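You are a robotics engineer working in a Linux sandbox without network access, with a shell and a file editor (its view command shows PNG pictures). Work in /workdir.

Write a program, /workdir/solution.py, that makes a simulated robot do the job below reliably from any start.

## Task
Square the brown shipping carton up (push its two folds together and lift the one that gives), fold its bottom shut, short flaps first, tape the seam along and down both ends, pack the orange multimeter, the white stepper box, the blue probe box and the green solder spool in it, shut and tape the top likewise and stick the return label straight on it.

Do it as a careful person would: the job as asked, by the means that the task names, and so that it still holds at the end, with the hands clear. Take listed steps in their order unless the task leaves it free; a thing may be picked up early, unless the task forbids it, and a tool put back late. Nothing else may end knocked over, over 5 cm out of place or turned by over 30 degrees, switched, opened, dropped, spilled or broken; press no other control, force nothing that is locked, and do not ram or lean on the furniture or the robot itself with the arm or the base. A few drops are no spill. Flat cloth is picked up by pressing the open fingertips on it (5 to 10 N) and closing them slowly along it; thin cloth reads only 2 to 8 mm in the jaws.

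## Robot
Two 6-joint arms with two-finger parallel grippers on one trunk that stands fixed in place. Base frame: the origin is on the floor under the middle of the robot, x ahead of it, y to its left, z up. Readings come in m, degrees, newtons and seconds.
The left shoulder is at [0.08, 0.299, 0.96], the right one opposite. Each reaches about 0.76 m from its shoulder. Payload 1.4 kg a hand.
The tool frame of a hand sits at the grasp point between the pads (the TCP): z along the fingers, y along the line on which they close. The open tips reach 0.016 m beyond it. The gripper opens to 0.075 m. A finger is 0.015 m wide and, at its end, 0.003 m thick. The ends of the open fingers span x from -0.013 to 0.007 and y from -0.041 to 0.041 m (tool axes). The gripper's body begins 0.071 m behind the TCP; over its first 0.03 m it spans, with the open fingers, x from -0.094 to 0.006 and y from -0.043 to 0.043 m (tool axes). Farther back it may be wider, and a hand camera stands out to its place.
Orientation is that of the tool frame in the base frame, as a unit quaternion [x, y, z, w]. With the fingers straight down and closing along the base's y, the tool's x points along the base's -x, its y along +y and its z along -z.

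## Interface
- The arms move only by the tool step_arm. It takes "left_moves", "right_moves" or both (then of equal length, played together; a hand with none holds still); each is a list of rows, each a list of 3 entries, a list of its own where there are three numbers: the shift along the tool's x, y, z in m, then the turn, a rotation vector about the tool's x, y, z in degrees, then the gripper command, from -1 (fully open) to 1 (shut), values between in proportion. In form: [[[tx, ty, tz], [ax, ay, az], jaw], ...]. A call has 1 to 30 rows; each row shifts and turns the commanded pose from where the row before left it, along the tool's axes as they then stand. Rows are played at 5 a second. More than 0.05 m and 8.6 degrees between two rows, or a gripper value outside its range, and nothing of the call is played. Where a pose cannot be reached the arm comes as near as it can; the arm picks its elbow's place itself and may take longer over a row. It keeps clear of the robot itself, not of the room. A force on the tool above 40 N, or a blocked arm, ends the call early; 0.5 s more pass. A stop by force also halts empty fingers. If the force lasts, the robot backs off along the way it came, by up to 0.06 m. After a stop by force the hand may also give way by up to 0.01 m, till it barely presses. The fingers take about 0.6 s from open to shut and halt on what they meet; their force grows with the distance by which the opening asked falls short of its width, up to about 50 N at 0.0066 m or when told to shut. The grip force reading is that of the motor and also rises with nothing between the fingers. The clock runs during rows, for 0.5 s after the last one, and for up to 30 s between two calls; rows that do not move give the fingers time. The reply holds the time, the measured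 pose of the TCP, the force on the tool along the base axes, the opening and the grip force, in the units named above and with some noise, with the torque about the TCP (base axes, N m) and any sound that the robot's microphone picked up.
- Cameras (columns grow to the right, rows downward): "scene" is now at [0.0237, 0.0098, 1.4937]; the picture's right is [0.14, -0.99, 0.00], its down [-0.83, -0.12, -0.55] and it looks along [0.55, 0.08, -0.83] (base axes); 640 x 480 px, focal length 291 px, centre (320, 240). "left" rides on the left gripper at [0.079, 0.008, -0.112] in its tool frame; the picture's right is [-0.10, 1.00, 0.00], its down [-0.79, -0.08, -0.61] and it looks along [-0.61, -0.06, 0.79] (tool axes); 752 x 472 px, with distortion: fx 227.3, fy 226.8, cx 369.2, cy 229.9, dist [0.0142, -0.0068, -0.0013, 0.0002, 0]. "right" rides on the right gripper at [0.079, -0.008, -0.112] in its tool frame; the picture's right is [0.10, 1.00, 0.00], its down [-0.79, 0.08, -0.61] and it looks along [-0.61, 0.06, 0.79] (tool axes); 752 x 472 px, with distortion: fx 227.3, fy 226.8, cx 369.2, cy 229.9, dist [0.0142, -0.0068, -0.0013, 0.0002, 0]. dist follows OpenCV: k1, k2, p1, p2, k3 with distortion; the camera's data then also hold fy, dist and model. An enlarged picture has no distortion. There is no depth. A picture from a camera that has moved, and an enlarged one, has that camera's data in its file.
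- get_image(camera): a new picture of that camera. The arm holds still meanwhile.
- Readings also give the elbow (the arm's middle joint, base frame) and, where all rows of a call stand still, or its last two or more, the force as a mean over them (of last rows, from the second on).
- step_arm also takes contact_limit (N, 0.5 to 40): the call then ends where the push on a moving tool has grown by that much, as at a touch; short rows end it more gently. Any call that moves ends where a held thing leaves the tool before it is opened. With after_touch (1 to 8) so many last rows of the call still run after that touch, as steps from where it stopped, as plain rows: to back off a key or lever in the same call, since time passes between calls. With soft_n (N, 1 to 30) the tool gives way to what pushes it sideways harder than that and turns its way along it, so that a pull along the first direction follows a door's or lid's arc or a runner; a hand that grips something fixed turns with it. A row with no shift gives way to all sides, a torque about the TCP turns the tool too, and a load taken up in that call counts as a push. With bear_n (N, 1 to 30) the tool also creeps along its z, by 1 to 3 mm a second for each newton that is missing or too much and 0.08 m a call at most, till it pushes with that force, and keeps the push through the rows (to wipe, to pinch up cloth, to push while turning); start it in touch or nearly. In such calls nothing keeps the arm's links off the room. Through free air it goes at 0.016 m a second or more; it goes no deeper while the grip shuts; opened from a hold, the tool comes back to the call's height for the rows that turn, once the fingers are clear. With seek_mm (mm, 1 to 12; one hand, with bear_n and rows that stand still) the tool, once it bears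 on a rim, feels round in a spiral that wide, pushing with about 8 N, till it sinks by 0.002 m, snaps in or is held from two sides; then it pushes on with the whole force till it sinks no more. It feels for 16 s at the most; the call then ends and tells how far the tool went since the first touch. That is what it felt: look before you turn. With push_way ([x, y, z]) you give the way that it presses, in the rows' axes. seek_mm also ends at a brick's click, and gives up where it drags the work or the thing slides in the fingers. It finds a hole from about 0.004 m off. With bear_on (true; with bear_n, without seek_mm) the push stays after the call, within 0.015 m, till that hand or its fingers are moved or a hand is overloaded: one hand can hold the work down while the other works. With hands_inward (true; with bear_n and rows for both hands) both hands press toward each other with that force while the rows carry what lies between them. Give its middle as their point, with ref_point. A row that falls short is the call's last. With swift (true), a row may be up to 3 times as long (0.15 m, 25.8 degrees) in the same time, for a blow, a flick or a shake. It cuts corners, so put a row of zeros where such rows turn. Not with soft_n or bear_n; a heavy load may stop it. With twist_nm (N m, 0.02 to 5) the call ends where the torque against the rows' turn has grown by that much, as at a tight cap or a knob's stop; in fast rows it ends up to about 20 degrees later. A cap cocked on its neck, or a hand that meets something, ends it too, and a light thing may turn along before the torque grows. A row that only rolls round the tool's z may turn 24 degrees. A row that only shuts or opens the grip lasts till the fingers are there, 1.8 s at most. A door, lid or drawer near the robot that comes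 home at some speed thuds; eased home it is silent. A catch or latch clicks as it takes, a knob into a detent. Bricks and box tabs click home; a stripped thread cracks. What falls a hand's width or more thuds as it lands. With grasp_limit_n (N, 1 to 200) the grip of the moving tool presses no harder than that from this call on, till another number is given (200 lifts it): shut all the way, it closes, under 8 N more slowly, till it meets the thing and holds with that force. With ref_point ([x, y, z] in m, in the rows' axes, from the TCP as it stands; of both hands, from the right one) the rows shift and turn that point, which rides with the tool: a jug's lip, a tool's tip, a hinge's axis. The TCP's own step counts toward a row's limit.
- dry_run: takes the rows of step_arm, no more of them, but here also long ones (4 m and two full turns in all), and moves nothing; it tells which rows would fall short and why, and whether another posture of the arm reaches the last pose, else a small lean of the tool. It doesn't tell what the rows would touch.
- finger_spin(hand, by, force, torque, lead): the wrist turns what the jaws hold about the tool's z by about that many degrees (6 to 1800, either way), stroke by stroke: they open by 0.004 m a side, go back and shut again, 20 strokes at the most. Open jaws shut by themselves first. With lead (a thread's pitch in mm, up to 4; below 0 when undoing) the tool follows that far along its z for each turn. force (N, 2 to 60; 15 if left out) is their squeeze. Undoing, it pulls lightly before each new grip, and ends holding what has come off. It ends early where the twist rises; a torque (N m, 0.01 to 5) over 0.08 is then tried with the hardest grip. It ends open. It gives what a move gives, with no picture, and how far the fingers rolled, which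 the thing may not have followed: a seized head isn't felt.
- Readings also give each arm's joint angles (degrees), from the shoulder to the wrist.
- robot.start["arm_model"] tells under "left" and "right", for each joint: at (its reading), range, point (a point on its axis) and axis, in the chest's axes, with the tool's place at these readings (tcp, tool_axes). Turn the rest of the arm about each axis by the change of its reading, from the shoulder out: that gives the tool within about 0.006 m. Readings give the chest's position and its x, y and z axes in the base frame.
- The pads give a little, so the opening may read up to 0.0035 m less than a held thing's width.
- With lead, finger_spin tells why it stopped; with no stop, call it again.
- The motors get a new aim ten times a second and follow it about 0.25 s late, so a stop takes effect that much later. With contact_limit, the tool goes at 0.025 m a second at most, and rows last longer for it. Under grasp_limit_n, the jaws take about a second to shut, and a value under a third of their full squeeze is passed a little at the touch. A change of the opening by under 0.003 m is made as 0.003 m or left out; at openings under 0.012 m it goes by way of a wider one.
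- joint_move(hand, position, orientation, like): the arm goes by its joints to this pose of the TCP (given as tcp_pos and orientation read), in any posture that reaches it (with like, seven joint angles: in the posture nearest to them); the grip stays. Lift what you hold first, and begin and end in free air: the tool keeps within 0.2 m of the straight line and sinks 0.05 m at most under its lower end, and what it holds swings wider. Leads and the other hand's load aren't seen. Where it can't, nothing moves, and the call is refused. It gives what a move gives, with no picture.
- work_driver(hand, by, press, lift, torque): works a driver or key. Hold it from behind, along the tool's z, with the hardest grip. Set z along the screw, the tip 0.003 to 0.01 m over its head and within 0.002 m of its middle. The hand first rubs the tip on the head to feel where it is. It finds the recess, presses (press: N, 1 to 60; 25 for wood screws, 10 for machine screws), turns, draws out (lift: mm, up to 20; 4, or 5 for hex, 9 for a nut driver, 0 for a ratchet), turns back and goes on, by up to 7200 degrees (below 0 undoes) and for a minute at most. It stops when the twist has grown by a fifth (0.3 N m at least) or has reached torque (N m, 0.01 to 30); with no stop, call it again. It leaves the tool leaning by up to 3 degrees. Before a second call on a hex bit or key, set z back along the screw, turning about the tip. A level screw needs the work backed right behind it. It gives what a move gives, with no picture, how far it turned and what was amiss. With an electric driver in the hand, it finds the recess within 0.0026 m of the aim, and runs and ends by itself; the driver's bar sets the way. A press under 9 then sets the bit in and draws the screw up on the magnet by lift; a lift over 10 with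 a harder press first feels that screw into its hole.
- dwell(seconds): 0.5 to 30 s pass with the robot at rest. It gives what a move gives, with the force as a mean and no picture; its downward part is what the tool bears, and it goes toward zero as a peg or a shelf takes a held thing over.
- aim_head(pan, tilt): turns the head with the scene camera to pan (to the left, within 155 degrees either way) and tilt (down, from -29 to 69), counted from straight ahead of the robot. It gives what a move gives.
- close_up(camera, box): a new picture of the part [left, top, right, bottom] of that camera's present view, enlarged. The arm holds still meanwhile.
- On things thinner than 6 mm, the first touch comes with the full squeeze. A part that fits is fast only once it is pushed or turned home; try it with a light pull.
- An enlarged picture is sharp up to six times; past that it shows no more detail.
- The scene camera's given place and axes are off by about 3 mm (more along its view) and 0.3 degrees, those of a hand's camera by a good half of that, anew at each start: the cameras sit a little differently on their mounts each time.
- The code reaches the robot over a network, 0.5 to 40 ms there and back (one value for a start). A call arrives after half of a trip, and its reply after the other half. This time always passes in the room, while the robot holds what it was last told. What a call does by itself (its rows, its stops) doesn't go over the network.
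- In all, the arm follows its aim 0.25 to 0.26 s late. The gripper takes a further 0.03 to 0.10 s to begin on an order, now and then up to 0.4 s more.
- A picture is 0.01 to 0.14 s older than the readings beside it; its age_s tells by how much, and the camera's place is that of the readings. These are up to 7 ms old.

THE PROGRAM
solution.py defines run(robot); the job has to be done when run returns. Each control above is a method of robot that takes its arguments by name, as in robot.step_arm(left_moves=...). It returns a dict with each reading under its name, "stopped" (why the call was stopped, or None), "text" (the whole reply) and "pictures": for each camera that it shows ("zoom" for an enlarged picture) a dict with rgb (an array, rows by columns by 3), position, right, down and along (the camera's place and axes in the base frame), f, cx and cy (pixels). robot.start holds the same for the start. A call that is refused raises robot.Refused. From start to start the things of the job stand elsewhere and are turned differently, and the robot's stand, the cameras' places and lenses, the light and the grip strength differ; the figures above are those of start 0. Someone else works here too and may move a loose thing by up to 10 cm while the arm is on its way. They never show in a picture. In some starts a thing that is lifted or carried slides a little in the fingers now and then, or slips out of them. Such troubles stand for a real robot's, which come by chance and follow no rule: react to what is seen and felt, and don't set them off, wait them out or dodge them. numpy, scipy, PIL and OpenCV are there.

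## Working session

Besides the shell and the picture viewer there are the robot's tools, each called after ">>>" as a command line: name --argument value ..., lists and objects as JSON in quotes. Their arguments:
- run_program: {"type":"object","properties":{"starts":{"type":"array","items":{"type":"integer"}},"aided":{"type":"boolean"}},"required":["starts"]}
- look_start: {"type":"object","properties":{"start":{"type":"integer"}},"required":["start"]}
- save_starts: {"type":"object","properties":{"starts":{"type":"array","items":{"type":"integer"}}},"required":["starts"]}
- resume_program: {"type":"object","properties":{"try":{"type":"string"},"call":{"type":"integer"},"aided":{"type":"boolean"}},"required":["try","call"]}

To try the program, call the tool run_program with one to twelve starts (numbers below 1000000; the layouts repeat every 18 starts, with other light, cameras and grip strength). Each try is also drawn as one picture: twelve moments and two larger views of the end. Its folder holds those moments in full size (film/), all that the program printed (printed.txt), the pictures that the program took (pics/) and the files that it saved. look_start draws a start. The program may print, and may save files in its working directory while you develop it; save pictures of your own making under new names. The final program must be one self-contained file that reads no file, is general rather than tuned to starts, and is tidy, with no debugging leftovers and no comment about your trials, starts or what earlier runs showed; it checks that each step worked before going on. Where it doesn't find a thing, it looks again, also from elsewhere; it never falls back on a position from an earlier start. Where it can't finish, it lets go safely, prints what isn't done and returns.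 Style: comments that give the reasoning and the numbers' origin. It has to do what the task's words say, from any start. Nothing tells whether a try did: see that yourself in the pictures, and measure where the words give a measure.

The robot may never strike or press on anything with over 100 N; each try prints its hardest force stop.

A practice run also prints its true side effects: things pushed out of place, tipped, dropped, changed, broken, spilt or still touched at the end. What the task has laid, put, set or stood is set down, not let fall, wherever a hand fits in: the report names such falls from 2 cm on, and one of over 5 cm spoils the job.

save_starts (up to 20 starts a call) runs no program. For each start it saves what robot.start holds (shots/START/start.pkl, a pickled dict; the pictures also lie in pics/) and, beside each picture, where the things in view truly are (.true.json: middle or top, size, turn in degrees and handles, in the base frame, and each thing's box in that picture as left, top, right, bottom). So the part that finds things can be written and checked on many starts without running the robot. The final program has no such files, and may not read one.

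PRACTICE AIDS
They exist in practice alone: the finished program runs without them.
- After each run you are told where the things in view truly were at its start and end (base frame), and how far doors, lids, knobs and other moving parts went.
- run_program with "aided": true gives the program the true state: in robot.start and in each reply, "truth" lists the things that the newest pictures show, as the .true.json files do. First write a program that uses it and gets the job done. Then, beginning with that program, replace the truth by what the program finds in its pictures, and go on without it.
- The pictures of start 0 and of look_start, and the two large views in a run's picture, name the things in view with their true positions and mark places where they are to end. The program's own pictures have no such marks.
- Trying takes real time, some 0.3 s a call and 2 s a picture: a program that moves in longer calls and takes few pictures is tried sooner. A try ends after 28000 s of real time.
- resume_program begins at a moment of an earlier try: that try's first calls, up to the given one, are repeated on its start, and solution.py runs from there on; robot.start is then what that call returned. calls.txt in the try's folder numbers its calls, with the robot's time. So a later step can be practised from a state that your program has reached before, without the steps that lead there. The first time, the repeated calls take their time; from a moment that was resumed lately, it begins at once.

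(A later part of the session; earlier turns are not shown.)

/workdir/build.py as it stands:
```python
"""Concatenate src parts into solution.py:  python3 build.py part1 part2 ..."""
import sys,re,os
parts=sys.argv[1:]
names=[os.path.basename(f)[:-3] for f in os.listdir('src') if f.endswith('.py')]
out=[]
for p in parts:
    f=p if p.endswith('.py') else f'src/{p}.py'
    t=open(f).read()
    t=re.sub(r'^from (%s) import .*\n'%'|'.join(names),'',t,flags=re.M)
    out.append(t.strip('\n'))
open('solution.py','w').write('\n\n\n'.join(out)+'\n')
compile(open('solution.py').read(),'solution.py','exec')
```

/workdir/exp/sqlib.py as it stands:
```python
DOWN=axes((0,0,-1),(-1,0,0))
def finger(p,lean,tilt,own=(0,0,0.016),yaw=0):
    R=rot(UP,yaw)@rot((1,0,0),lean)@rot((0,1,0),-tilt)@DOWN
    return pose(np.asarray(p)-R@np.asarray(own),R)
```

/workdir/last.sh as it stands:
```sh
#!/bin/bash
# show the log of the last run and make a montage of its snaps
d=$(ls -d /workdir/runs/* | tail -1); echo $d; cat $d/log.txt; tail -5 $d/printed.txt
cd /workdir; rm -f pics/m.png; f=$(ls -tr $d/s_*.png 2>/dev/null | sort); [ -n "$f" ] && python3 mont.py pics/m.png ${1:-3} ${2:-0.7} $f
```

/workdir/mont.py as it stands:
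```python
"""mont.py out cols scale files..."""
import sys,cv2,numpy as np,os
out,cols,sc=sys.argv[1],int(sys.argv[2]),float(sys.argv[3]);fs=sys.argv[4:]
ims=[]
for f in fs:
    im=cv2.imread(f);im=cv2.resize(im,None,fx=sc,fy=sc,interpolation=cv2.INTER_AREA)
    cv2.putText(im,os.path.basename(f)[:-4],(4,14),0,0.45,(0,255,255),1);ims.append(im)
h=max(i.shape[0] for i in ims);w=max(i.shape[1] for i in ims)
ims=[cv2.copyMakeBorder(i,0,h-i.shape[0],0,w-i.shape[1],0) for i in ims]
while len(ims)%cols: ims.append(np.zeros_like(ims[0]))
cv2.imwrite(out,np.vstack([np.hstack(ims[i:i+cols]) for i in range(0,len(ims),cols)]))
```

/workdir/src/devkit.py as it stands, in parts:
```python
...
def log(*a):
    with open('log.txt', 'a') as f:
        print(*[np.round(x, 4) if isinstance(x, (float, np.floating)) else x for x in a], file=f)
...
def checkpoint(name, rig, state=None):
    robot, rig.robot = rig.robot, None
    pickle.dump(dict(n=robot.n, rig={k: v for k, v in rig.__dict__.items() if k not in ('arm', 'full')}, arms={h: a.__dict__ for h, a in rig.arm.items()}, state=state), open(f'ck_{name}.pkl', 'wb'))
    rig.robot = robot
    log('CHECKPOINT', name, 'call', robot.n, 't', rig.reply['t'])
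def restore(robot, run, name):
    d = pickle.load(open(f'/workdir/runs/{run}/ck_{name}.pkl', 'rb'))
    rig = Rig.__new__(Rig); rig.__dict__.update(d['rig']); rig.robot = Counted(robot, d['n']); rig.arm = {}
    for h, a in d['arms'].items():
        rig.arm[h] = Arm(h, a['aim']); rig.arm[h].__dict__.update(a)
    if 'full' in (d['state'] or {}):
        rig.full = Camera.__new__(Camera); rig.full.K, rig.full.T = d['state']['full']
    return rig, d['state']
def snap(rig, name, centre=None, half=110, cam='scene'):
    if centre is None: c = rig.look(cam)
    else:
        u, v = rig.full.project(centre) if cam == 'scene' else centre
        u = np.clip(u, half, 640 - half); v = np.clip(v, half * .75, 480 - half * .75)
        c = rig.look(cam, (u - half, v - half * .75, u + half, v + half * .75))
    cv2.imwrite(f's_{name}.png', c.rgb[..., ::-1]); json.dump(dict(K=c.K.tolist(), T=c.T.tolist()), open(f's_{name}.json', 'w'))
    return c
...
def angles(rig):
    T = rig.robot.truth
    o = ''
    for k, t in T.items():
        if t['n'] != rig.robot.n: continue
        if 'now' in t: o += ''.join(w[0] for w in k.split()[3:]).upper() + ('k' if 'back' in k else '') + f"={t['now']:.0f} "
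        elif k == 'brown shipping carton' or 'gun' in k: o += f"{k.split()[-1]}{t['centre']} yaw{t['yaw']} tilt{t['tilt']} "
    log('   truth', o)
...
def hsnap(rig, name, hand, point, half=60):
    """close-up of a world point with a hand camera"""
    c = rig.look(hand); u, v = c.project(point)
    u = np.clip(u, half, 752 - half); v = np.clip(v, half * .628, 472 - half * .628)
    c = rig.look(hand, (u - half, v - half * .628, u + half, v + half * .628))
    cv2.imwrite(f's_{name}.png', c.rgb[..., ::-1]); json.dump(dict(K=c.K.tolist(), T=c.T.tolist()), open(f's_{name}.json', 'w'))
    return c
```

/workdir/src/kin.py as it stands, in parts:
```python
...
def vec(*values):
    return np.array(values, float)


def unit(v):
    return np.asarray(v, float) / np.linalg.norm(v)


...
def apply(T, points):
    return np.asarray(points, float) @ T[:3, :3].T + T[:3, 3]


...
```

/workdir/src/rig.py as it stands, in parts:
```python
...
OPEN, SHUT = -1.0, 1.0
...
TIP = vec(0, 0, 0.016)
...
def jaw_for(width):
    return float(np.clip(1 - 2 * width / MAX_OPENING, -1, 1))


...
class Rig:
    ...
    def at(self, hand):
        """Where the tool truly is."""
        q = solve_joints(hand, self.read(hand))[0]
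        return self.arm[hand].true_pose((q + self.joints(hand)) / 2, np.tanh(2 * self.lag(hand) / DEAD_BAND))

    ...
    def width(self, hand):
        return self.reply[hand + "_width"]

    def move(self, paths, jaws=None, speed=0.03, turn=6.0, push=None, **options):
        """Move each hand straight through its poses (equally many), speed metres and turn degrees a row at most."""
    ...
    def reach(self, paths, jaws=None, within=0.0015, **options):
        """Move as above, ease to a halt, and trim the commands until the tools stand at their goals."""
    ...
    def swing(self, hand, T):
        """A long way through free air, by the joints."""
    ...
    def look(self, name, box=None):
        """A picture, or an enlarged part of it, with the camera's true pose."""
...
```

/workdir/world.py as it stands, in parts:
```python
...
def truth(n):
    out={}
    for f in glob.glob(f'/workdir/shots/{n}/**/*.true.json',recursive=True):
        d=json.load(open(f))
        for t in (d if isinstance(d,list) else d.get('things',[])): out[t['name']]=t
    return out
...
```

>>> resume_program --try "008_start0" --call 69 --aided true

```text
start 0: the program ran to its end; ended at 122 s after 64 calls; force stops 0; side effects: none; picture: runs/024_start0/film.png
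truly, at the start (base frame, m): brown shipping carton middle [0.487, 0.125, 0.742], turned -90.0 degrees; orange multimeter middle [0.372, 0.333, 0.755], turned 164.0 degrees; brown shipping carton inside top [0.447, 0.125, 0.818], turned -90.0 degrees; white stepper box middle [0.362, 0.445, 0.759], turned -40.0 degrees; blue probe box middle [0.495, 0.316, 0.752], turned -167.0 degrees; green solder spool middle [0.492, -0.36, 0.754], turned -75.0 degrees; return label middle [0.597, 0.36, 0.815], turned -90.0 degrees; brown shipping carton back bottom flap middle [0.403, -0.025, 0.751], turned to 0.0 degrees (shut 90.0, open 0.0); brown shipping carton left bottom flap middle [0.407, 0.16, 0.748], turned to 0.0 degrees (shut 90.0, open 0.0); brown shipping carton front bottom flap middle [0.403, 0.125, 0.742], turned to 0.0 degrees (shut 90.0, open 0.0); brown shipping carton back wall middle [0.487, -0.025, 0.751], turned to 178.0 degrees (shut 90.0, open 0.0); brown shipping carton left wall middle [0.487, 0.16, 0.748], turned to 2.0 degrees (shut 90.0, open 0.0); brown shipping carton left top flap middle [0.567, 0.16, 0.748], turned to 0.0 degrees (shut 90.0, open 0.0); brown shipping carton back top flap middle [0.571, -0.025, 0.751], turned to 0.0 degrees (shut 90.0, open 0.0); white sleeve middle [0.399, 0.586, 0.762], turned 90.0 degrees; label feeder middle [0.623, 0.36, 0.777], turned -90.0 degrees
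truly, at the end (base frame, m): brown shipping carton middle [0.492, 0.122, 0.742], turned -89.0 degrees; orange multimeter middle [0.363, 0.346, 0.755], turned 157.0 degrees; brown shipping carton inside top [0.452, 0.122, 0.818], turned -89.0 degrees; white stepper box middle [0.362, 0.445, 0.759], turned -40.0 degrees; blue probe box middle [0.495, 0.316, 0.752], turned -167.0 degrees; green solder spool middle [0.492, -0.36, 0.754], turned -75.0 degrees; return label middle [0.597, 0.36, 0.815], turned -90.0 degrees; brown shipping carton right wall middle [0.494, -0.063, 0.744], turned to 2.0 degrees (shut 90.0, open 0.0); brown shipping carton left wall middle [0.491, 0.158, 0.748], turned to 2.0 degrees (shut 90.0, open 0.0); brown shipping carton right bottom flap middle [0.414, -0.063, 0.744], turned to -0.0 degrees (shut 90.0, open 0.0); brown shipping carton back wall middle [0.494, -0.027, 0.751], turned to 178.0 degrees (shut 90.0, open 0.0); blue tape gun middle [0.511, -0.261, 0.769], turned 10.0 degrees; brown shipping carton left bottom flap middle [0.411, 0.157, 0.748], turned to 0.4 degrees (shut 90.0, open 0.0); brown shipping carton left top flap middle [0.571, 0.158, 0.748], turned to 0.1 degrees (shut 90.0, open 0.0); brown shipping carton back bottom flap middle [0.41, -0.028, 0.751], turned to 0.1 degrees (shut 90.0, open 0.0); brown shipping carton right top flap middle [0.574, -0.062, 0.744], turned to -0.0 degrees (shut 90.0, open 0.0)
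truly, parts that move: brown shipping carton back bottom flap turns from 90 (shut) to 0 (open) degrees: 0 at the start, 0 to 0.1 on the way, 0.1 at the end; brown shipping carton left bottom flap turns from 90 (shut) to 0 (open) degrees: 0 at the start, 0 to 0.4 on the way, 0.4 at the end; brown shipping carton front bottom flap turns from 90 (shut) to 0 (open) degrees: 0 at the start, 0 to 0.2 on the way, 0 at the end; brown shipping carton back wall turns from 90 (shut) to 0 (open) degrees: 178 at the start, 172.5 to 178 on the way, 178 at the end; brown shipping carton left wall turns from 90 (shut) to 0 (open) degrees: 2 at the start, 2 to 7.5 on the way, 2 at the end; brown shipping carton left top flap turns from 90 (shut) to 0 (open) degrees: 0 at the start, 0 to 0.1 on the way, 0.1 at the end; brown shipping carton back top flap turns from 90 (shut) to 0 (open) degrees: 0 at the start, 0 to 0.1 on the way, 0.1 at the end; brown shipping carton front top flap turns from 90 (shut) to 0 (open) degrees: 0 at the start, 0 to 0.2 on the way, 0.2 at the end
```

```bash
cd /workdir; ./last.sh 3 0.7 | sed -e 's/gun\[.*tilt0//' -e 's/[A-Z]*Fk\?=-\?0 //g'
```

```text
/workdir/runs/024_start0
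   truth carton[0.487, 0.126, 0.742] yaw-89.0 tilt0 LW=8 BWk=172  
a12 [91] l: p[0.4631 0.1803 0.7731] miss[-12.6 -62.   19.5] F[ 2.8 -2.4 -1. ] w0.0 r: p[ 0.4609 -0.0869  0.8004] miss[-14.3  53.8  18.2] F[-1.2  0.1 -4.3] w0.0
   truth carton[0.487, 0.14, 0.742] yaw-89.0 tilt0 LW=2 BWk=178  
a20 [93] l: p[0.4602 0.1813 0.7719] miss[-15.5 -55.4  18.3] F[ 4.2 -0.6 -0.3] w0.0 r: p[ 0.4622 -0.0868  0.8232] miss[-13.   54.3  21.5] F[-0.6  1.3 -4. ] w0.0
   truth carton[0.487, 0.14, 0.742] yaw-89.0 tilt0 LW=2 BWk=178  
a30 [95] l: p[0.4643 0.1918 0.7654] miss[-11.4 -34.2  11.8] F[ 1.3  0.1 -1.4] w0.0 r: p[ 0.4678 -0.1054  0.8371] miss[-7.4 36.2 12.2] F[-0.3  1.6 -5.5] w0.0
   truth carton[0.487, 0.14, 0.742] yaw-89.0 tilt0 LW=2 BWk=178  
a45 [97] l: p[0.47   0.181  0.7636] miss[ -5.7 -21.8   9.9] F[ 4.2  1.7 -0.3] w0.0 r: p[ 0.4708 -0.116   0.8638] miss[-4.4 26.1  8.8] F[-1.   1.2 -4.4] w0.0
   truth carton[0.487, 0.14, 0.742] yaw-89.0 tilt0 LW=2 BWk=178  
a60 [99] l: p[0.4762 0.1617 0.7598] miss[ -0.2 -13.4   7.7] F[-4.3  0.   6.1] w0.0 r: p[ 0.4722 -0.1224  0.8769] miss[-3.  17.3  3.8] F[-0.7 -0.3 -5.1] w0.0
   truth carton[0.492, 0.123, 0.742] yaw-90.0 tilt0 LW=2 BWk=178  
a75 [101] l: p[0.4795 0.1343 0.7591] miss[ 1.9 -8.   9.2] F[-6.3  2.4  6.9] w0.0 r: p[ 0.4727 -0.1248  0.8835] miss[-2.5 15.3  1.3] F[-1.5  1.9 -5.8] w0.0
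   truth carton[0.492, 0.123, 0.742] yaw-90.0 tilt0 LW=2 BWk=178  
a90 [104] l: p[0.4808 0.1026 0.7582] miss[ 2.4 -3.2 10. ] F[-4.7  4.   9.4] w0.0 r: p[ 0.4766 -0.1334  0.8849] miss[1.4 9.6 3.1] F[ 3.5  2.  -2.5] w0.0
   truth carton[0.492, 0.108, 0.742] yaw-89.0 tilt0 LW=2 BWk=178  
CHECKPOINT sq90 call 106 t 85.2
a105 [107] l: p[0.4807 0.1024 0.7583] miss[ 2.3 -3.4 10. ] F[-6.1  4.   8.5] w0.0 r: p[ 0.4729 -0.1015  0.8723] miss[-2.3  9.1 -0.2] F[-6.7 -2.4  1.1] w0.0
   truth carton[0.492, 0.108, 0.742] yaw-89.0 tilt0 LW=2 BWk=178  
a115 [109] l: p[0.481  0.1023 0.7585] miss[ 2.7 -3.5 10.2] F[-3.6  2.9  7.8] w0.0 r: p[ 0.4718 -0.083   0.862 ] miss[-3.4  6.9 -3.1] F[-7.1 -3.8  2.1] w0.0
   truth carton[0.492, 0.108, 0.742] yaw-89.0 tilt0 LW=2 BWk=178  
   truth carton[0.492, 0.122, 0.742] yaw-89.0 tilt0 LW=2 BWk=178  
a125 [114] l: p[0.4794 0.2308 0.8657] miss[2.8 0.2 5. ] F[-0.3 -0.9 -4.2] w0.0 r: p[ 0.4712 -0.0655  0.8512] miss[-4.   5.3 -3. ] F[-5.8 -3.9  1.7] w0.0
   truth carton[0.492, 0.122, 0.742] yaw-89.0 tilt0 LW=2 BWk=178  
a135 [116] l: p[0.4795 0.2309 0.8658] miss[2.9 0.2 5.1] F[-1.4 -1.1 -3.8] w0.0 r: p[ 0.4688 -0.0511  0.8344] miss[-6.4  2.7 -5.8] F[-6.5 -5.1  2.9] w0.0
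   truth carton[0.492, 0.122, 0.742] yaw-89.0 tilt0 LW=2 BWk=178 
a145 [118] l: p[0.4796 0.2309 0.8659] miss[2.9 0.3 5.3] F[-2.1 -1.  -4. ] w0.0 r: p[ 0.4684 -0.0389  0.8156] miss[-6.8  0.5 -7.9] F[-7.1 -4.2  1.9] w0.0
   truth carton[0.492, 0.122, 0.742] yaw-89.0 tilt0 LW=2 BWk=178 
a130 [121] l: p[0.4799 0.2309 0.8662] miss[3.2 0.2 5.5] F[-0.6 -1.  -3.8] w0.0 r: p[ 0.4769 -0.0619  0.8458] miss[ 1.7  0.1 -1.7] F[ 8.3  3.4 -3.1] w0.0
   truth carton[0.492, 0.122, 0.742] yaw-89.0 tilt0 LW=2 BWk=178  
a115 [123] l: p[0.48   0.231  0.8662] miss[3.3 0.3 5.6] F[-1.1 -0.2 -3.1] w0.0 r: p[ 0.4785 -0.089   0.8637] miss[ 3.3  0.9 -1.4] F[ 7.4  3.2 -1.8] w0.0
   truth carton[0.492, 0.122, 0.742] yaw-89.0 tilt0 LW=2 BWk=178  
a100 [125] l: p[0.4801 0.231  0.8664] miss[3.4 0.3 5.7] F[-0.1 -1.3 -3.2] w0.0 r: p[ 0.478  -0.1197  0.8744] miss[ 2.8  1.6 -0.5] F[ 8.1  3.  -2.2] w0.0
   truth carton[0.492, 0.122, 0.742] yaw-89.0 tilt0 LW=2 BWk=178  
a85 [127] l: p[0.4803 0.2316 0.8667] miss[3.7 0.9 6.1] F[-0.8 -0.8 -3.9] w0.0 r: p[ 0.4791 -0.1416  0.8749] miss[ 3.9 -0.4 -1.4] F[ 8.   1.9 -1.6] w0.0
   truth carton[0.492, 0.122, 0.742] yaw-89.0 tilt0 LW=2 BWk=178  
a70 [129] l: p[0.4807 0.2316 0.8671] miss[4.  1.  6.4] F[-1.2 -0.4 -3.7] w0.0 r: p[ 0.477  -0.1348  0.8671] miss[ 1.8  0.9 -2.2] F[ 0.4 -0.9  3.6] w0.0
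   truth carton[0.492, 0.122, 0.742] yaw-89.0 tilt0 LW=2 BWk=178  
   truth carton[0.492, 0.122, 0.742] yaw-89.0 tilt0 LW=2 BWk=178  
CHECKPOINT sq call 133 t 101.2
```

View /workdir/pics/m.png

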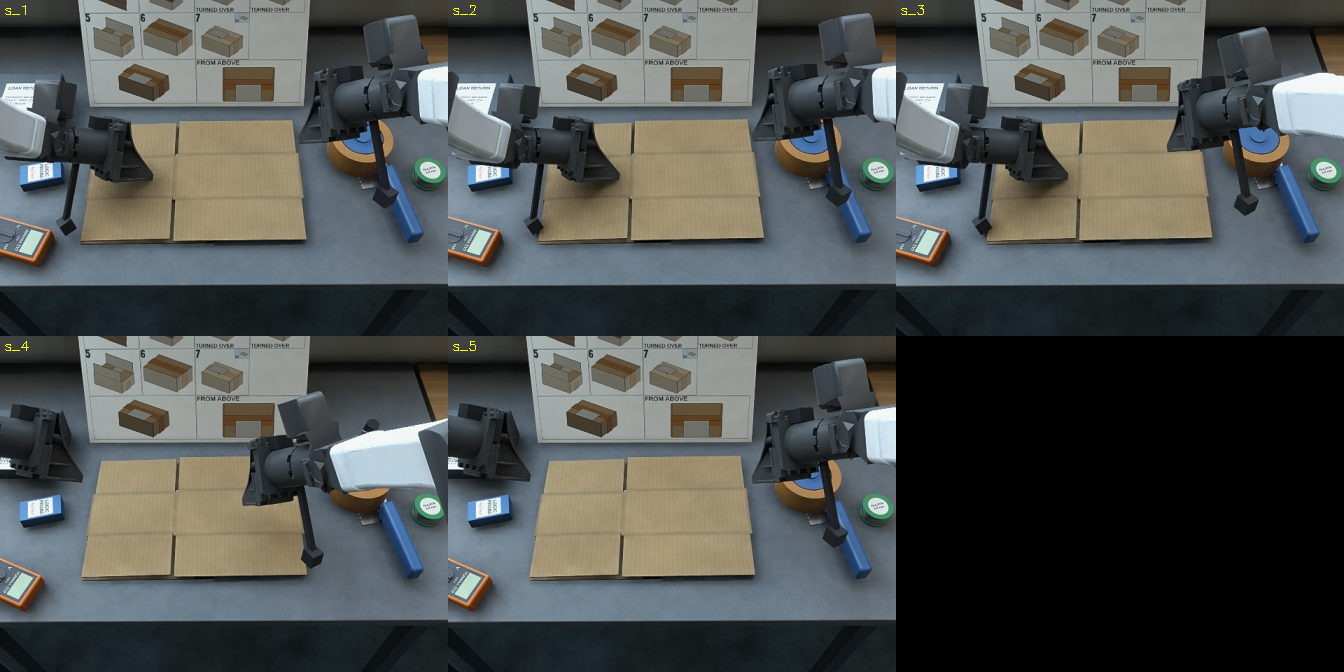

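```bash
cd /workdir; cat > exp/e14.py <<'EOF'
def run(robot):
    g,st=restore(robot,'008_start0','cal')
    Z=vec(0,0,0)
    g.swing('left',finger((0.482,0.25,0.85),-30,0));g.swing('right',finger((0.482,-0.15,0.85),30,0))
    for k,(wl,wr) in enumerate(((0,0),(0,0.006),(0,0.009),(0,0.012),(0,0.016),(0.004,0.012))):
        g.look('scene');c=g.robot.truth['brown shipping carton']['centre'];dy=c[1]-0.125;x=c[0]-0.005
        ol=(0,wl/2+0.003,0.016);orr=(0,-wr/2-0.003,0.016)
        L=lambda y,z: finger((x,y+(wl+0.006)*0.866,z),-30,0,ol)
        R=lambda y,z: finger((x,y-(wr+0.006)*0.866,z),30,0,orr)
        yl,yr=0.234+dy,-0.1335+dy
        g.reach({'left':L(yl+0.012,0.76),'right':R(yr-0.012,0.76)},{'left':jaw_for(wl),'right':jaw_for(wr)})
        g.reach({'left':L(yl+0.008,0.742),'right':R(yr-0.008,0.742)})
        g.move({'left':[L(yl+0.008,0.738)]*3,'right':[R(yr-0.008,0.738)]*3},push={'left':vec(0,0,-2),'right':vec(0,0,-2)})
        g.move({'left':L(yl,0.738),'right':R(yr,0.738)},speed=0.003,push={'left':vec(0,-3,-2),'right':vec(0,3,-2)})
        out=[]
        for F,z in ((8,0),(8,0.012),(10,0.012),(12,0.012),(14,0.012),(16,0.012),(18,0.012)):
            ok=g.move({'left':[L(yl,0.738)]*4,'right':[R(yr,0.738+z)]*4},push={'left':vec(0,-F,-6),'right':vec(0,F,0 if z else -2)})
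            if z==0: t0=(apply(g.at('left'),ol),apply(g.at('right'),orr));continue
            g.look('scene');T=g.robot.truth
            a=T['brown shipping carton left wall']['now'];out.append((F,a,T['brown shipping carton']['tilt']))
            if a>5 or not ok: break
        log((wl,wr),out,'\n   tips',*t0,apply(g.at('left'),ol),apply(g.at('right'),orr),g.width('left'),g.width('right'))
        if k in (0,3): hsnap(g,f'{k}R','right',apply(g.at('right'),TIP),40);hsnap(g,f'{k}L','left',apply(g.at('left'),TIP),40)
        g.move({'left':[L(yl,0.738)]*5,'right':[R(yr,0.74)]*5},push={'left':Z,'right':Z})
        g.move({'left':L(yl+0.012,0.745),'right':R(yr-0.012,0.745)})
EOF
python3 build.py kin rig calib devkit exp/sqlib.py exp/e14.py
```

```text
(no output)
```

>>> resume_program --try "008_start0" --call 69 --aided true

```text
start 0: the program ran to its end; ended at 202 s after 164 calls; force stops 1, the hardest at 40 N; side effects: pc label is still touched; picture: runs/025_start0/film.png
truly, at the start (base frame, m): brown shipping carton middle [0.487, 0.125, 0.742], turned -90.0 degrees; orange multimeter middle [0.372, 0.333, 0.755], turned 164.0 degrees; brown shipping carton inside top [0.447, 0.125, 0.818], turned -90.0 degrees; white stepper box middle [0.362, 0.445, 0.759], turned -40.0 degrees; blue probe box middle [0.495, 0.316, 0.752], turned -167.0 degrees; green solder spool middle [0.492, -0.36, 0.754], turned -75.0 degrees; return label middle [0.597, 0.36, 0.815], turned -90.0 degrees; brown shipping carton back bottom flap middle [0.403, -0.025, 0.751], turned to 0.0 degrees (shut 90.0, open 0.0); brown shipping carton left bottom flap middle [0.407, 0.16, 0.748], turned to 0.0 degrees (shut 90.0, open 0.0); brown shipping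 carton front bottom flap middle [0.403, 0.125, 0.742], turned to 0.0 degrees (shut 90.0, open 0.0); brown shipping carton back wall middle [0.487, -0.025, 0.751], turned to 178.0 degrees (shut 90.0, open 0.0); brown shipping carton left wall middle [0.487, 0.16, 0.748], turned to 2.0 degrees (shut 90.0, open 0.0); brown shipping carton left top flap middle [0.567, 0.16, 0.748], turned to 0.0 degrees (shut 90.0, open 0.0); brown shipping carton back top flap middle [0.571, -0.025, 0.751], turned to 0.0 degrees (shut 90.0, open 0.0); white sleeve middle [0.399, 0.586, 0.762], turned 90.0 degrees; label feeder middle [0.623, 0.36, 0.777], turned -90.0 degrees
truly, at the end (base frame, m): brown shipping carton middle [0.469, 0.222, 0.742], turned -97.0 degrees; orange multimeter middle [0.364, 0.409, 0.755], turned 175.0 degrees; brown shipping carton inside top [0.429, 0.227, 0.818], turned -97.0 degrees; white stepper box middle [0.361, 0.493, 0.759], turned -12.0 degrees; blue probe box middle [0.5, 0.369, 0.752], turned 171.0 degrees; return label middle [0.594, 0.374, 0.822], turned -98.0 degrees; brown shipping carton left wall middle [0.473, 0.257, 0.748], turned to 2.0 degrees (shut 90.0, open 0.0); brown shipping carton right wall middle [0.447, 0.038, 0.744], turned to 2.0 degrees (shut 90.0, open 0.0); brown shipping carton left bottom flap middle [0.393, 0.266, 0.748], turned to 0.3 degrees (shut 90.0, open 0.0); brown shipping carton right top flap middle [0.526, 0.029, 0.744], turned to -0.1 degrees (shut 90.0, open 0.0); brown shipping carton left top flap middle [0.552, 0.248, 0.748], turned to 0.4 degrees (shut 90.0, open 0.0); brown shipping carton front bottom flap middle [0.385, 0.232, 0.742], turned to 0.1 degrees (shut 90.0, open 0.0); brown shipping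 carton back wall middle [0.451, 0.073, 0.751], turned to 178.0 degrees (shut 90.0, open 0.0); brown shipping carton right bottom flap middle [0.367, 0.048, 0.744], turned to 0.0 degrees (shut 90.0, open 0.0); brown shipping carton back top flap middle [0.534, 0.063, 0.751], turned to 0.1 degrees (shut 90.0, open 0.0); label feeder middle [0.619, 0.372, 0.777], turned -98.0 degrees
truly, parts that move: brown shipping carton back bottom flap turns from 90 (shut) to 0 (open) degrees: 0 at the start, 0 to 0.1 on the way, 0.1 at the end; brown shipping carton left bottom flap turns from 90 (shut) to 0 (open) degrees: 0 at the start, 0 to 0.3 on the way, 0.3 at the end; brown shipping carton front bottom flap turns from 90 (shut) to 0 (open) degrees: 0 at the start, 0 to 0.1 on the way, 0.1 at the end; brown shipping carton back wall turns from 90 (shut) to 0 (open) degrees: 178 at the start, 172.2 to 178 on the way, 178 at the end; brown shipping carton left wall turns from 90 (shut) to 0 (open) degrees: 2 at the start, 2 to 7.8 on the way, 2 at the end; brown shipping carton left top flap turns from 90 (shut) to 0 (open) degrees: 0 at the start, 0 to 0.5 on the way, 0.4 at the end; brown shipping carton back top flap turns from 90 (shut) to 0 (open) degrees: 0 at the start, 0 to 0.1 on the way, 0.1 at the end; brown shipping carton front top flap turns from 90 (shut) to 0 (open) degrees: 0 at the start, -0.1 to 0 on the way, -0 at the end
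```

```bash
cd /workdir; ./last.sh 2 0.9
```

```text
/workdir/runs/025_start0
(0, 0) [(8, 2.0, 0), (10, 2.0, 0), (12, 2.0, 0), (14, 2.0, 0), (16, 2.0, 0), (18, 2.0, 0)] 
   tips [0.4873 0.24   0.7515] [ 0.4798 -0.1199  0.7363] [0.4924 0.2196 0.7578] [ 0.4601 -0.0654  0.7714] 0.0 0.0
  STOPPED call 124 step_arm stopped in row 4 (left hand): the force on the tool passed its limit at 40 N (the readings are from after the stop); the commanded pose is now the measured one
(0, 0.006) [(8, 2.0, 3), (10, 2.0, 3), (12, 2.1, 4), (14, 2.1, 4), (16, 2.1, 4), (18, 2.1, 5)] 
   tips [0.4874 0.2692 0.7565] [ 0.4781 -0.0915  0.7419] [0.4875 0.2264 0.7638] [ 0.4671 -0.0671  0.7695] 0.0 0.0058
(0, 0.009) [(8, 2.0, 1), (10, 2.0, 2), (12, 2.0, 2), (14, 2.0, 2), (16, 2.0, 2), (18, 2.0, 3)] 
   tips [0.4807 0.2873 0.7646] [ 0.4698 -0.0649  0.7378] [0.4816 0.2723 0.7659] [ 0.4426 -0.0507  0.7576] 0.0 0.007
(0, 0.012) [(8, 2.0, 1), (10, 2.0, 2), (12, 2.3, 2), (14, 2.9, 2), (16, 7.8, 0)] 
   tips [0.4708 0.3277 0.7619] [ 0.4653 -0.0586  0.738 ] [0.4736 0.3114 0.766 ] [ 0.4446 -0.0477  0.755 ] 0.0011 0.0109
(0, 0.016) [(8, 2.0, 1), (10, 2.0, 1), (12, 2.0, 2), (14, 2.0, 2), (16, 2.0, 2), (18, 2.0, 2)] 
   tips [0.4708 0.3281 0.7606] [ 0.461  -0.0587  0.7379] [0.4713 0.3142 0.7648] [ 0.4335 -0.0437  0.7552] 0.0003 0.0149
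(0.004, 0.012) [(8, 2.0, 1), (10, 2.0, 1), (12, 2.0, 1), (14, 2.0, 1), (16, 2.4, 1), (18, 5.4, 0)] 
   tips [0.4692 0.3376 0.7612] [ 0.4625 -0.0515  0.7375] [0.4715 0.3215 0.7655] [ 0.4358 -0.0383  0.7499] 0.0043 0.0108
```

View /workdir/pics/m.png

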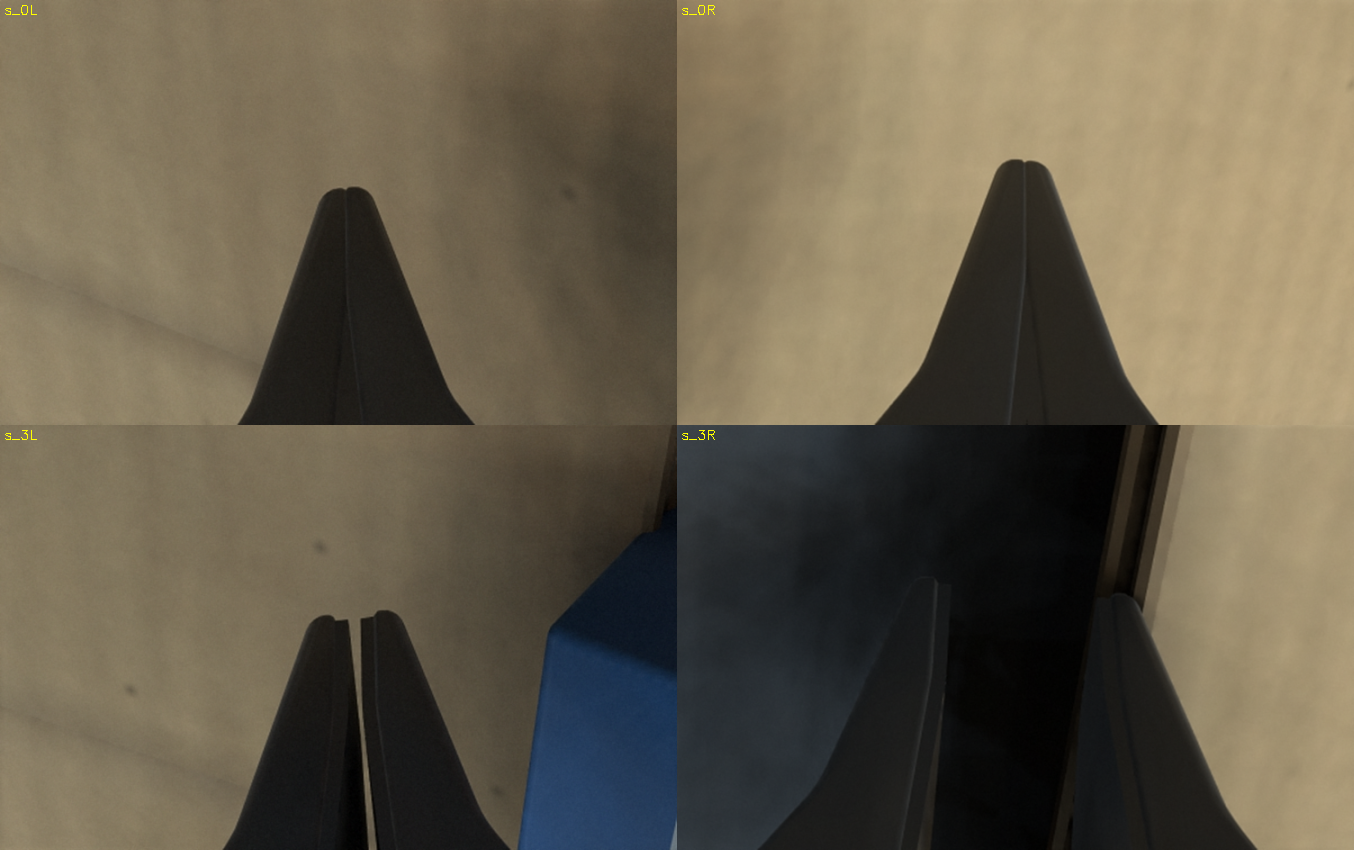

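```bash
cd /workdir; cat > exp/e14.py <<'EOF'
def run(robot):
    g,st=restore(robot,'008_start0','cal')
    Z=vec(0,0,0)
    g.swing('left',finger((0.482,0.25,0.85),-30,30));g.swing('right',finger((0.482,-0.15,0.85),30,0))
    for k,(wl,wr,ll,tr) in enumerate(((0,0.008,30,0),(0,0.0105,30,0),(0,0.013,30,0),(0,0.0155,30,0),(0,0.018,30,0),(0.004,0.013,30,0),(0,0.013,18,0),(0,0.013,30,30))):
        g.look('scene');c=g.robot.truth['brown shipping carton']['centre'];dy=c[1]-0.125;x=c[0]-0.005
        ol=(0.005,wl/2+0.003,0.016);orr=(0.005 if tr else 0,-wr/2-0.003,0.016)
        L=lambda y,z: finger((x,y+(wl+0.006)*0.866,z),-ll,30,ol)
        R=lambda y,z: finger((x,y-(wr+0.006)*0.866,z),30,tr,orr)
        yl,yr=0.234+dy,-0.1335+dy
        g.move({'left':L(yl+0.012,0.76),'right':R(yr-0.012,0.76)},{'left':-0.0,'right':0.0})
        g.reach({'left':L(yl+0.012,0.755),'right':R(yr-0.012,0.755)},{'left':jaw_for(wl),'right':jaw_for(wr)})
        g.reach({'left':L(yl+0.008,0.742),'right':R(yr-0.008,0.742)})
        g.move({'left':[L(yl+0.008,0.738)]*3,'right':[R(yr-0.008,0.738)]*3},push={'left':vec(0,0,-2),'right':vec(0,0,-2)})
        g.move({'left':L(yl,0.738),'right':R(yr,0.738)},speed=0.003,push={'left':vec(0,-3,-2),'right':vec(0,3,-2)})
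        out=[]
        for F,z in ((8,0),(8,0.012),(10,0.012),(12,0.012),(14,0.012),(16,0.012),(18,0.012),(20,0.012)):
            ok=g.move({'left':[L(yl,0.738)]*4,'right':[R(yr,0.738+z)]*4},push={'left':vec(0,-F,-6),'right':vec(0,F,0 if z else -2)})
            if z==0: t0=(apply(g.at('left'),ol),apply(g.at('right'),orr));continue
            g.look('scene');T=g.robot.truth
            a=T['brown shipping carton left wall']['now'];out.append((F,a))
            if a>5 or not ok or abs(apply(g.at('right'),orr)[1]-t0[1][1])>0.02: break
        log((wl,wr,ll,tr),out,'\n   tips',*t0,apply(g.at('left'),ol),apply(g.at('right'),orr),g.width('left'),g.width('right'))
        if k in (2,): hsnap(g,f'{k}R','right',apply(g.at('right'),TIP),40);hsnap(g,f'{k}L','left',apply(g.at('left'),TIP),40)
        g.move({'left':[L(yl,0.738)]*5,'right':[R(yr,0.74)]*5},push={'left':Z,'right':Z})
        g.move({'left':L(yl+0.012,0.745),'right':R(yr-0.012,0.745)})
EOF
python3 build.py kin rig calib devkit exp/sqlib.py exp/e14.py
```

```text
(no output)
```

>>> resume_program --try "008_start0" --call 69 --aided true

```text
start 0: the program ran to its end; ended at 235 s after 195 calls; force stops 1, the hardest at 40 N; side effects: none; picture: runs/026_start0/film.png
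truly, at the start (base frame, m): brown shipping carton middle [0.487, 0.125, 0.742], turned -90.0 degrees; orange multimeter middle [0.372, 0.333, 0.755], turned 164.0 degrees; brown shipping carton inside top [0.447, 0.125, 0.818], turned -90.0 degrees; white stepper box middle [0.362, 0.445, 0.759], turned -40.0 degrees; blue probe box middle [0.495, 0.316, 0.752], turned -167.0 degrees; green solder spool middle [0.492, -0.36, 0.754], turned -75.0 degrees; return label middle [0.597, 0.36, 0.815], turned -90.0 degrees; brown shipping carton back bottom flap middle [0.403, -0.025, 0.751], turned to 0.0 degrees (shut 90.0, open 0.0); brown shipping carton left bottom flap middle [0.407, 0.16, 0.748], turned to 0.0 degrees (shut 90.0, open 0.0); brown shipping carton front bottom flap middle [0.403, 0.125, 0.742], turned to 0.0 degrees (shut 90.0, open 0.0); brown shipping carton back wall middle [0.487, -0.025, 0.751], turned to 178.0 degrees (shut 90.0, open 0.0); brown shipping carton left wall middle [0.487, 0.16, 0.748], turned to 2.0 degrees (shut 90.0, open 0.0); brown shipping carton left top flap middle [0.567, 0.16, 0.748], turned to 0.0 degrees (shut 90.0, open 0.0); brown shipping carton back top flap middle [0.571, -0.025, 0.751], turned to 0.0 degrees (shut 90.0, open 0.0); white sleeve middle [0.399, 0.586, 0.762], turned 90.0 degrees; label feeder middle [0.623, 0.36, 0.777], turned -90.0 degrees
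truly, at the end (base frame, m): brown shipping carton middle [0.484, 0.134, 0.742], turned -89.0 degrees; orange multimeter middle [0.372, 0.333, 0.755], turned 164.0 degrees; brown shipping carton inside top [0.444, 0.134, 0.818], turned -89.0 degrees; white stepper box middle [0.362, 0.445, 0.759], turned -40.0 degrees; blue probe box middle [0.498, 0.332, 0.752], turned -169.0 degrees; green solder spool middle [0.491, -0.364, 0.754], turned -74.0 degrees; return label middle [0.597, 0.36, 0.815], turned -90.0 degrees; brown shipping carton left wall middle [0.483, 0.17, 0.748], turned to 2.0 degrees (shut 90.0, open 0.0); brown shipping carton right wall middle [0.487, -0.051, 0.744], turned to 2.0 degrees (shut 90.0, open 0.0); brown shipping carton right bottom flap middle [0.407, -0.052, 0.744], turned to 0.0 degrees (shut 90.0, open 0.0); brown shipping carton left bottom flap middle [0.403, 0.168, 0.748], turned to 0.0 degrees (shut 90.0, open 0.0); brown shipping carton left top flap middle [0.563, 0.171, 0.748], turned to 0.0 degrees (shut 90.0, open 0.0); brown shipping carton back wall middle [0.486, -0.015, 0.751], turned to 178.0 degrees (shut 90.0, open 0.0); blue tape gun middle [0.505, -0.302, 0.769], turned 0.0 degrees; brown shipping carton back bottom flap middle [0.402, -0.017, 0.751], turned to 0.0 degrees (shut 90.0, open 0.0); brown shipping carton front bottom flap middle [0.4, 0.133, 0.742], turned to 0.0 degrees (shut 90.0, open 0.0)
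truly, parts that move: brown shipping carton back bottom flap turns from 90 (shut) to 0 (open) degrees: 0 at the start, 0 to 0 on the way, 0 at the end; brown shipping carton left bottom flap turns from 90 (shut) to 0 (open) degrees: 0 at the start, 0 to 0 on the way, 0 at the end; brown shipping carton front bottom flap turns from 90 (shut) to 0 (open) degrees: 0 at the start, 0 to 0 on the way, 0 at the end; brown shipping carton back wall turns from 90 (shut) to 0 (open) degrees: 178 at the start, 172.9 to 178 on the way, 178 at the end; brown shipping carton left wall turns from 90 (shut) to 0 (open) degrees: 2 at the start, 2 to 7.1 on the way, 2 at the end; brown shipping carton left top flap turns from 90 (shut) to 0 (open) degrees: 0 at the start, 0 to 0 on the way, 0 at the end; brown shipping carton back top flap turns from 90 (shut) to 0 (open) degrees: 0 at the start, 0 to 0 on the way, 0 at the end; brown shipping carton front top flap turns from 90 (shut) to 0 (open) degrees: 0 at the start, 0 to 0 on the way, 0 at the end
```

```bash
cd /workdir; ./last.sh 2 0.9
```

```text
/workdir/runs/026_start0
(0, 0.008, 30, 0) [(8, 2.0), (10, 2.0), (12, 2.0), (14, 2.0), (16, 2.0), (18, 2.1), (20, 2.8)] 
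   tips [0.4778 0.2389 0.734 ] [ 0.4851 -0.1291  0.7383] [0.4769 0.234  0.7344] [ 0.4728 -0.124   0.7442] 0.0 0.009
(0, 0.0105, 30, 0) [(8, 2.0), (10, 2.0), (12, 2.0), (14, 5.9)] 
   tips [0.4777 0.2349 0.7338] [ 0.4761 -0.1439  0.7374] [0.4775 0.2327 0.7342] [ 0.4717 -0.1404  0.7498] 0.0 0.0095
(0, 0.013, 30, 0) [(8, 2.0), (10, 2.0), (12, 2.0), (14, 6.6)] 
   tips [0.4715 0.2396 0.7337] [ 0.4742 -0.142   0.7371] [0.4711 0.2373 0.7339] [ 0.4737 -0.1384  0.7511] 0.0 0.0115
(0, 0.0155, 30, 0) [(8, 2.0), (10, 2.0), (12, 2.0), (14, 3.5), (16, 6.8)] 
   tips [0.4749 0.2449 0.7345] [ 0.4787 -0.1384  0.7374] [0.4741 0.2415 0.7347] [ 0.4753 -0.134   0.7519] 0.0 0.0143
  STOPPED call 186 step_arm stopped in row 4 (left hand): the force on the tool passed its limit at 40 N (the readings are from after the stop); the commanded pose is now the measured one
(0, 0.018, 30, 0) [(8, 2.0)] 
   tips [0.477  0.2526 0.734 ] [ 0.478  -0.1333  0.7379] [0.4766 0.2455 0.7384] [ 0.4762 -0.1152  0.756 ] 0.0097 0.0184
(0.004, 0.013, 30, 0) [(8, 2.0), (10, 2.0), (12, 2.0), (14, 2.0), (16, 2.0), (18, 6.3)] 
   tips [0.4772 0.2474 0.7339] [ 0.4826 -0.1381  0.7381] [0.4763 0.2425 0.734 ] [ 0.4765 -0.1337  0.7512] 0.0029 0.0122
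(0, 0.013, 18, 0) [(8, 2.0), (10, 2.0), (12, 2.0), (14, 2.7), (16, 7.1)] 
   tips [0.4745 0.2502 0.7333] [ 0.4775 -0.1312  0.7374] [0.4742 0.2465 0.7338] [ 0.4757 -0.1269  0.7523] 0.0 0.0124
(0, 0.013, 30, 30) [(8, 2.0), (10, 2.0), (12, 3.1), (14, 5.6)] 
   tips [0.4707 0.2469 0.7346] [ 0.4766 -0.1359  0.7383] [0.4699 0.244  0.7346] [ 0.4778 -0.1326  0.7495] 0.0 0.0124
```

View /workdir/pics/m.png

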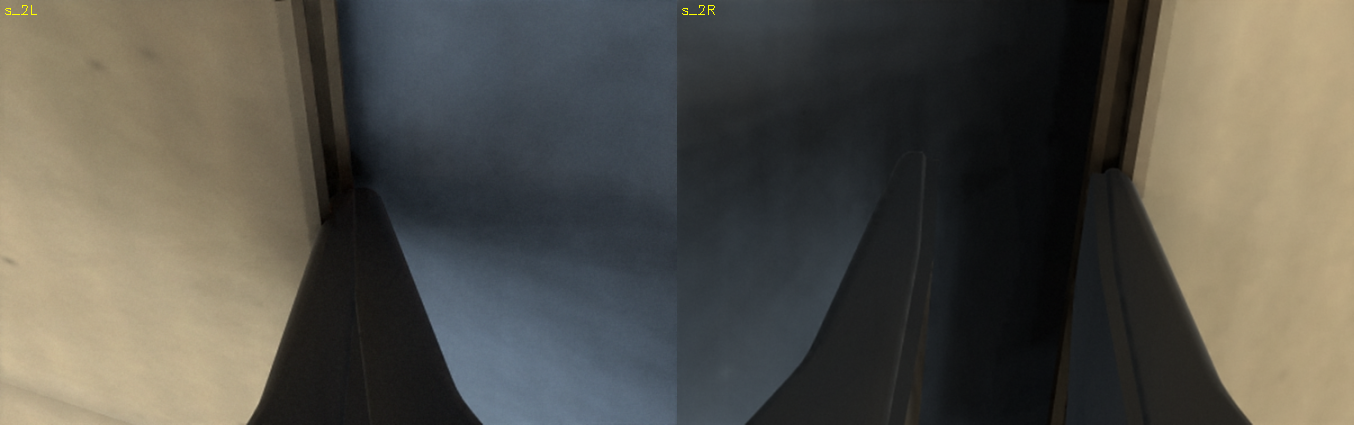

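```bash
cd /workdir; cat > exp/e13.py <<'EOF'
def run(robot):
    g,st=restore(robot,'008_start0','cal')
    Cc=vec(0.47,0.0,0.80);Z=vec(0,0,0)
    wr=0.013;x=0.482
    ol=(0.005,-0.003,0.016);orr=(0.005,wr/2+0.003,0.016)
    L=lambda y,z,ll=30: finger((x,y,z+0.003),-ll,30,ol)
    R=lambda y,z: finger((x,y,z),30,30,orr)
    g.arm['right'].push_at=vec(*orr)
    g.swing('left',L(0.25,0.85));g.swing('right',R(-0.145,0.85))
    yl,yr,zr=0.234,-0.1335,0.738+0.0095
    g.reach({'left':L(yl+0.012,0.755),'right':R(yr-0.01,zr+0.02)},{'left':SHUT,'right':jaw_for(wr)})
    g.reach({'left':L(yl+0.008,0.742),'right':R(yr-0.008,zr+0.004)})
    g.move({'left':[L(yl+0.008,0.738)]*3,'right':[R(yr-0.008,zr)]*3},push={'left':vec(0,0,-2),'right':vec(0,0,-2)})
    g.move({'left':L(yl,0.738),'right':R(yr,zr)},speed=0.003,push={'left':vec(0,-3,-2),'right':vec(0,3,-2)})
    for F,z in ((8,0),(8,0.012),(12,0.012),(15,0.012),(17,0.012)):
        ok=g.move({'left':[L(yl,0.738)]*4,'right':[R(yr,zr+z)]*4},push={'left':vec(0,-F,-6),'right':vec(0,F,0 if z else -2)})
        if F<15: continue
        g.look('scene')
        if g.robot.truth['brown shipping carton left wall']['now']>5: break
    angles(g)
    def stage(a,F,lean=30,r=0.15,left=True,down=-6):
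        s,c=np.sin(np.radians(a)),np.cos(np.radians(a))
        B=yr+0.15*max(c,0)
        p={'right':[R(B-r*c,0.7415+r*s)]*2}
        if left: p['left']=[L(B+0.218,0.738,lean)]*2
        d=unit((0,0.22+0.15*c,-0.15*s))
        g.move(p,push={'left':vec(0,-F,down),'right':F*d},speed=0.008)
        g.look('scene');T=g.robot.truth;C=T['brown shipping carton']
        log(a,g.robot.n,'l',apply(g.at('left'),ol),'r',apply(g.at('right'),orr),T.get('brown shipping carton left wall',{}).get('now'),C['centre'],C['yaw'],C['tilt'])
    for a,F in ((12,16),(20,12),(30,8)): stage(a,F)
    stage(45,6,down=-3)
    stage(60,5,40,down=-2);stage(75,4,52,down=-2);snap(g,'1',Cc,130)
    stage(90,4,62,down=-2);snap(g,'2',Cc,130)
    checkpoint('sq90',g,st)
    stage(105,4,62,down=-2);stage(115,4,62,down=-2);snap(g,'3',Cc,130)
    g.move({'left':[L(0.17,0.77,62),L(0.22,0.87,40)]},push={'left':Z});g.look('scene');angles(g)
    for a in (125,135,145): stage(a,3,left=False)
    snap(g,'4',Cc,130)
    for a in (130,115,100,85,70): stage(a,0,left=False)
    snap(g,'5',Cc,130)
    g.robot.dwell(seconds=20);g.look('scene');angles(g)
    checkpoint('sq',g,st)
EOF
python3 build.py kin rig calib devkit exp/sqlib.py exp/e13.py
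```

```text
(no output)
```

>>> resume_program --try "008_start0" --call 69 --aided true

```text
start 0: the program ran to its end; ended at 122 s after 58 calls; force stops 5, the hardest at 40 N; side effects: none; picture: runs/027_start0/film.png
truly, at the start (base frame, m): brown shipping carton middle [0.487, 0.125, 0.742], turned -90.0 degrees; orange multimeter middle [0.372, 0.333, 0.755], turned 164.0 degrees; brown shipping carton inside top [0.447, 0.125, 0.818], turned -90.0 degrees; white stepper box middle [0.362, 0.445, 0.759], turned -40.0 degrees; blue probe box middle [0.495, 0.316, 0.752], turned -167.0 degrees; green solder spool middle [0.492, -0.36, 0.754], turned -75.0 degrees; return label middle [0.597, 0.36, 0.815], turned -90.0 degrees; brown shipping carton back bottom flap middle [0.403, -0.025, 0.751], turned to 0.0 degrees (shut 90.0, open 0.0); brown shipping carton left bottom flap middle [0.407, 0.16, 0.748], turned to 0.0 degrees (shut 90.0, open 0.0); brown shipping carton front bottom flap middle [0.403, 0.125, 0.742], turned to 0.0 degrees (shut 90.0, open 0.0); brown shipping carton back wall middle [0.487, -0.025, 0.751], turned to 178.0 degrees (shut 90.0, open 0.0); brown shipping carton left wall middle [0.487, 0.16, 0.748], turned to 2.0 degrees (shut 90.0, open 0.0); brown shipping carton left top flap middle [0.567, 0.16, 0.748], turned to 0.0 degrees (shut 90.0, open 0.0); brown shipping carton back top flap middle [0.571, -0.025, 0.751], turned to 0.0 degrees (shut 90.0, open 0.0); white sleeve middle [0.399, 0.586, 0.762], turned 90.0 degrees; label feeder middle [0.623, 0.36, 0.777], turned -90.0 degrees
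truly, at the end (base frame, m): brown shipping carton middle [0.481, 0.045, 0.742], turned -88.0 degrees; orange multimeter middle [0.372, 0.333, 0.755], turned 164.0 degrees; brown shipping carton inside top [0.441, 0.043, 0.818], turned -88.0 degrees; white stepper box middle [0.362, 0.445, 0.759], turned -40.0 degrees; blue probe box middle [0.495, 0.316, 0.752], turned -167.0 degrees; green solder spool middle [0.492, -0.36, 0.754], turned -75.0 degrees; return label middle [0.597, 0.36, 0.815], turned -90.0 degrees; brown shipping carton back wall middle [0.486, -0.105, 0.759], turned to 175.0 degrees (shut 90.0, open 0.0); brown shipping carton right bottom flap middle [0.408, -0.143, 0.748], turned to -0.1 degrees (shut 90.0, open 0.0); brown shipping carton back bottom flap middle [0.403, -0.108, 0.759], turned to 0.1 degrees (shut 90.0, open 0.0); brown shipping carton back top flap middle [0.57, -0.101, 0.759], turned to 0.1 degrees (shut 90.0, open 0.0); blue tape gun middle [0.513, -0.278, 0.769], turned 7.0 degrees; brown shipping carton left wall middle [0.479, 0.08, 0.752], turned to 5.0 degrees (shut 90.0, open 0.0); label feeder middle [0.623, 0.36, 0.777], turned -90.0 degrees; brown shipping carton left top flap middle [0.559, 0.083, 0.752], turned to 0.0 degrees (shut 90.0, open 0.0); brown shipping carton left bottom flap middle [0.4, 0.077, 0.752], turned to 0.0 degrees (shut 90.0, open 0.0)
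truly, parts that move: brown shipping carton back bottom flap turns from 90 (shut) to 0 (open) degrees: 0 at the start, 0 to 0.1 on the way, 0.1 at the end; brown shipping carton left bottom flap turns from 90 (shut) to 0 (open) degrees: 0 at the start, 0 to 0 on the way, 0 at the end; brown shipping carton front bottom flap turns from 90 (shut) to 0 (open) degrees: 0 at the start, -0.1 to 0 on the way, 0 at the end; brown shipping carton back wall turns from 90 (shut) to 0 (open) degrees: 178 at the start, 156.9 to 178 on the way, 175 at the end; brown shipping carton left wall turns from 90 (shut) to 0 (open) degrees: 2 at the start, 2 to 23.1 on the way, 5 at the end; brown shipping carton left top flap turns from 90 (shut) to 0 (open) degrees: 0 at the start, 0 to 0 on the way, 0 at the end; brown shipping carton back top flap turns from 90 (shut) to 0 (open) degrees: 0 at the start, 0 to 0.1 on the way, 0.1 at the end; brown shipping carton front top flap turns from 90 (shut) to 0 (open) degrees: 0 at the start, 0 to 0 on the way, 0 at the end
```

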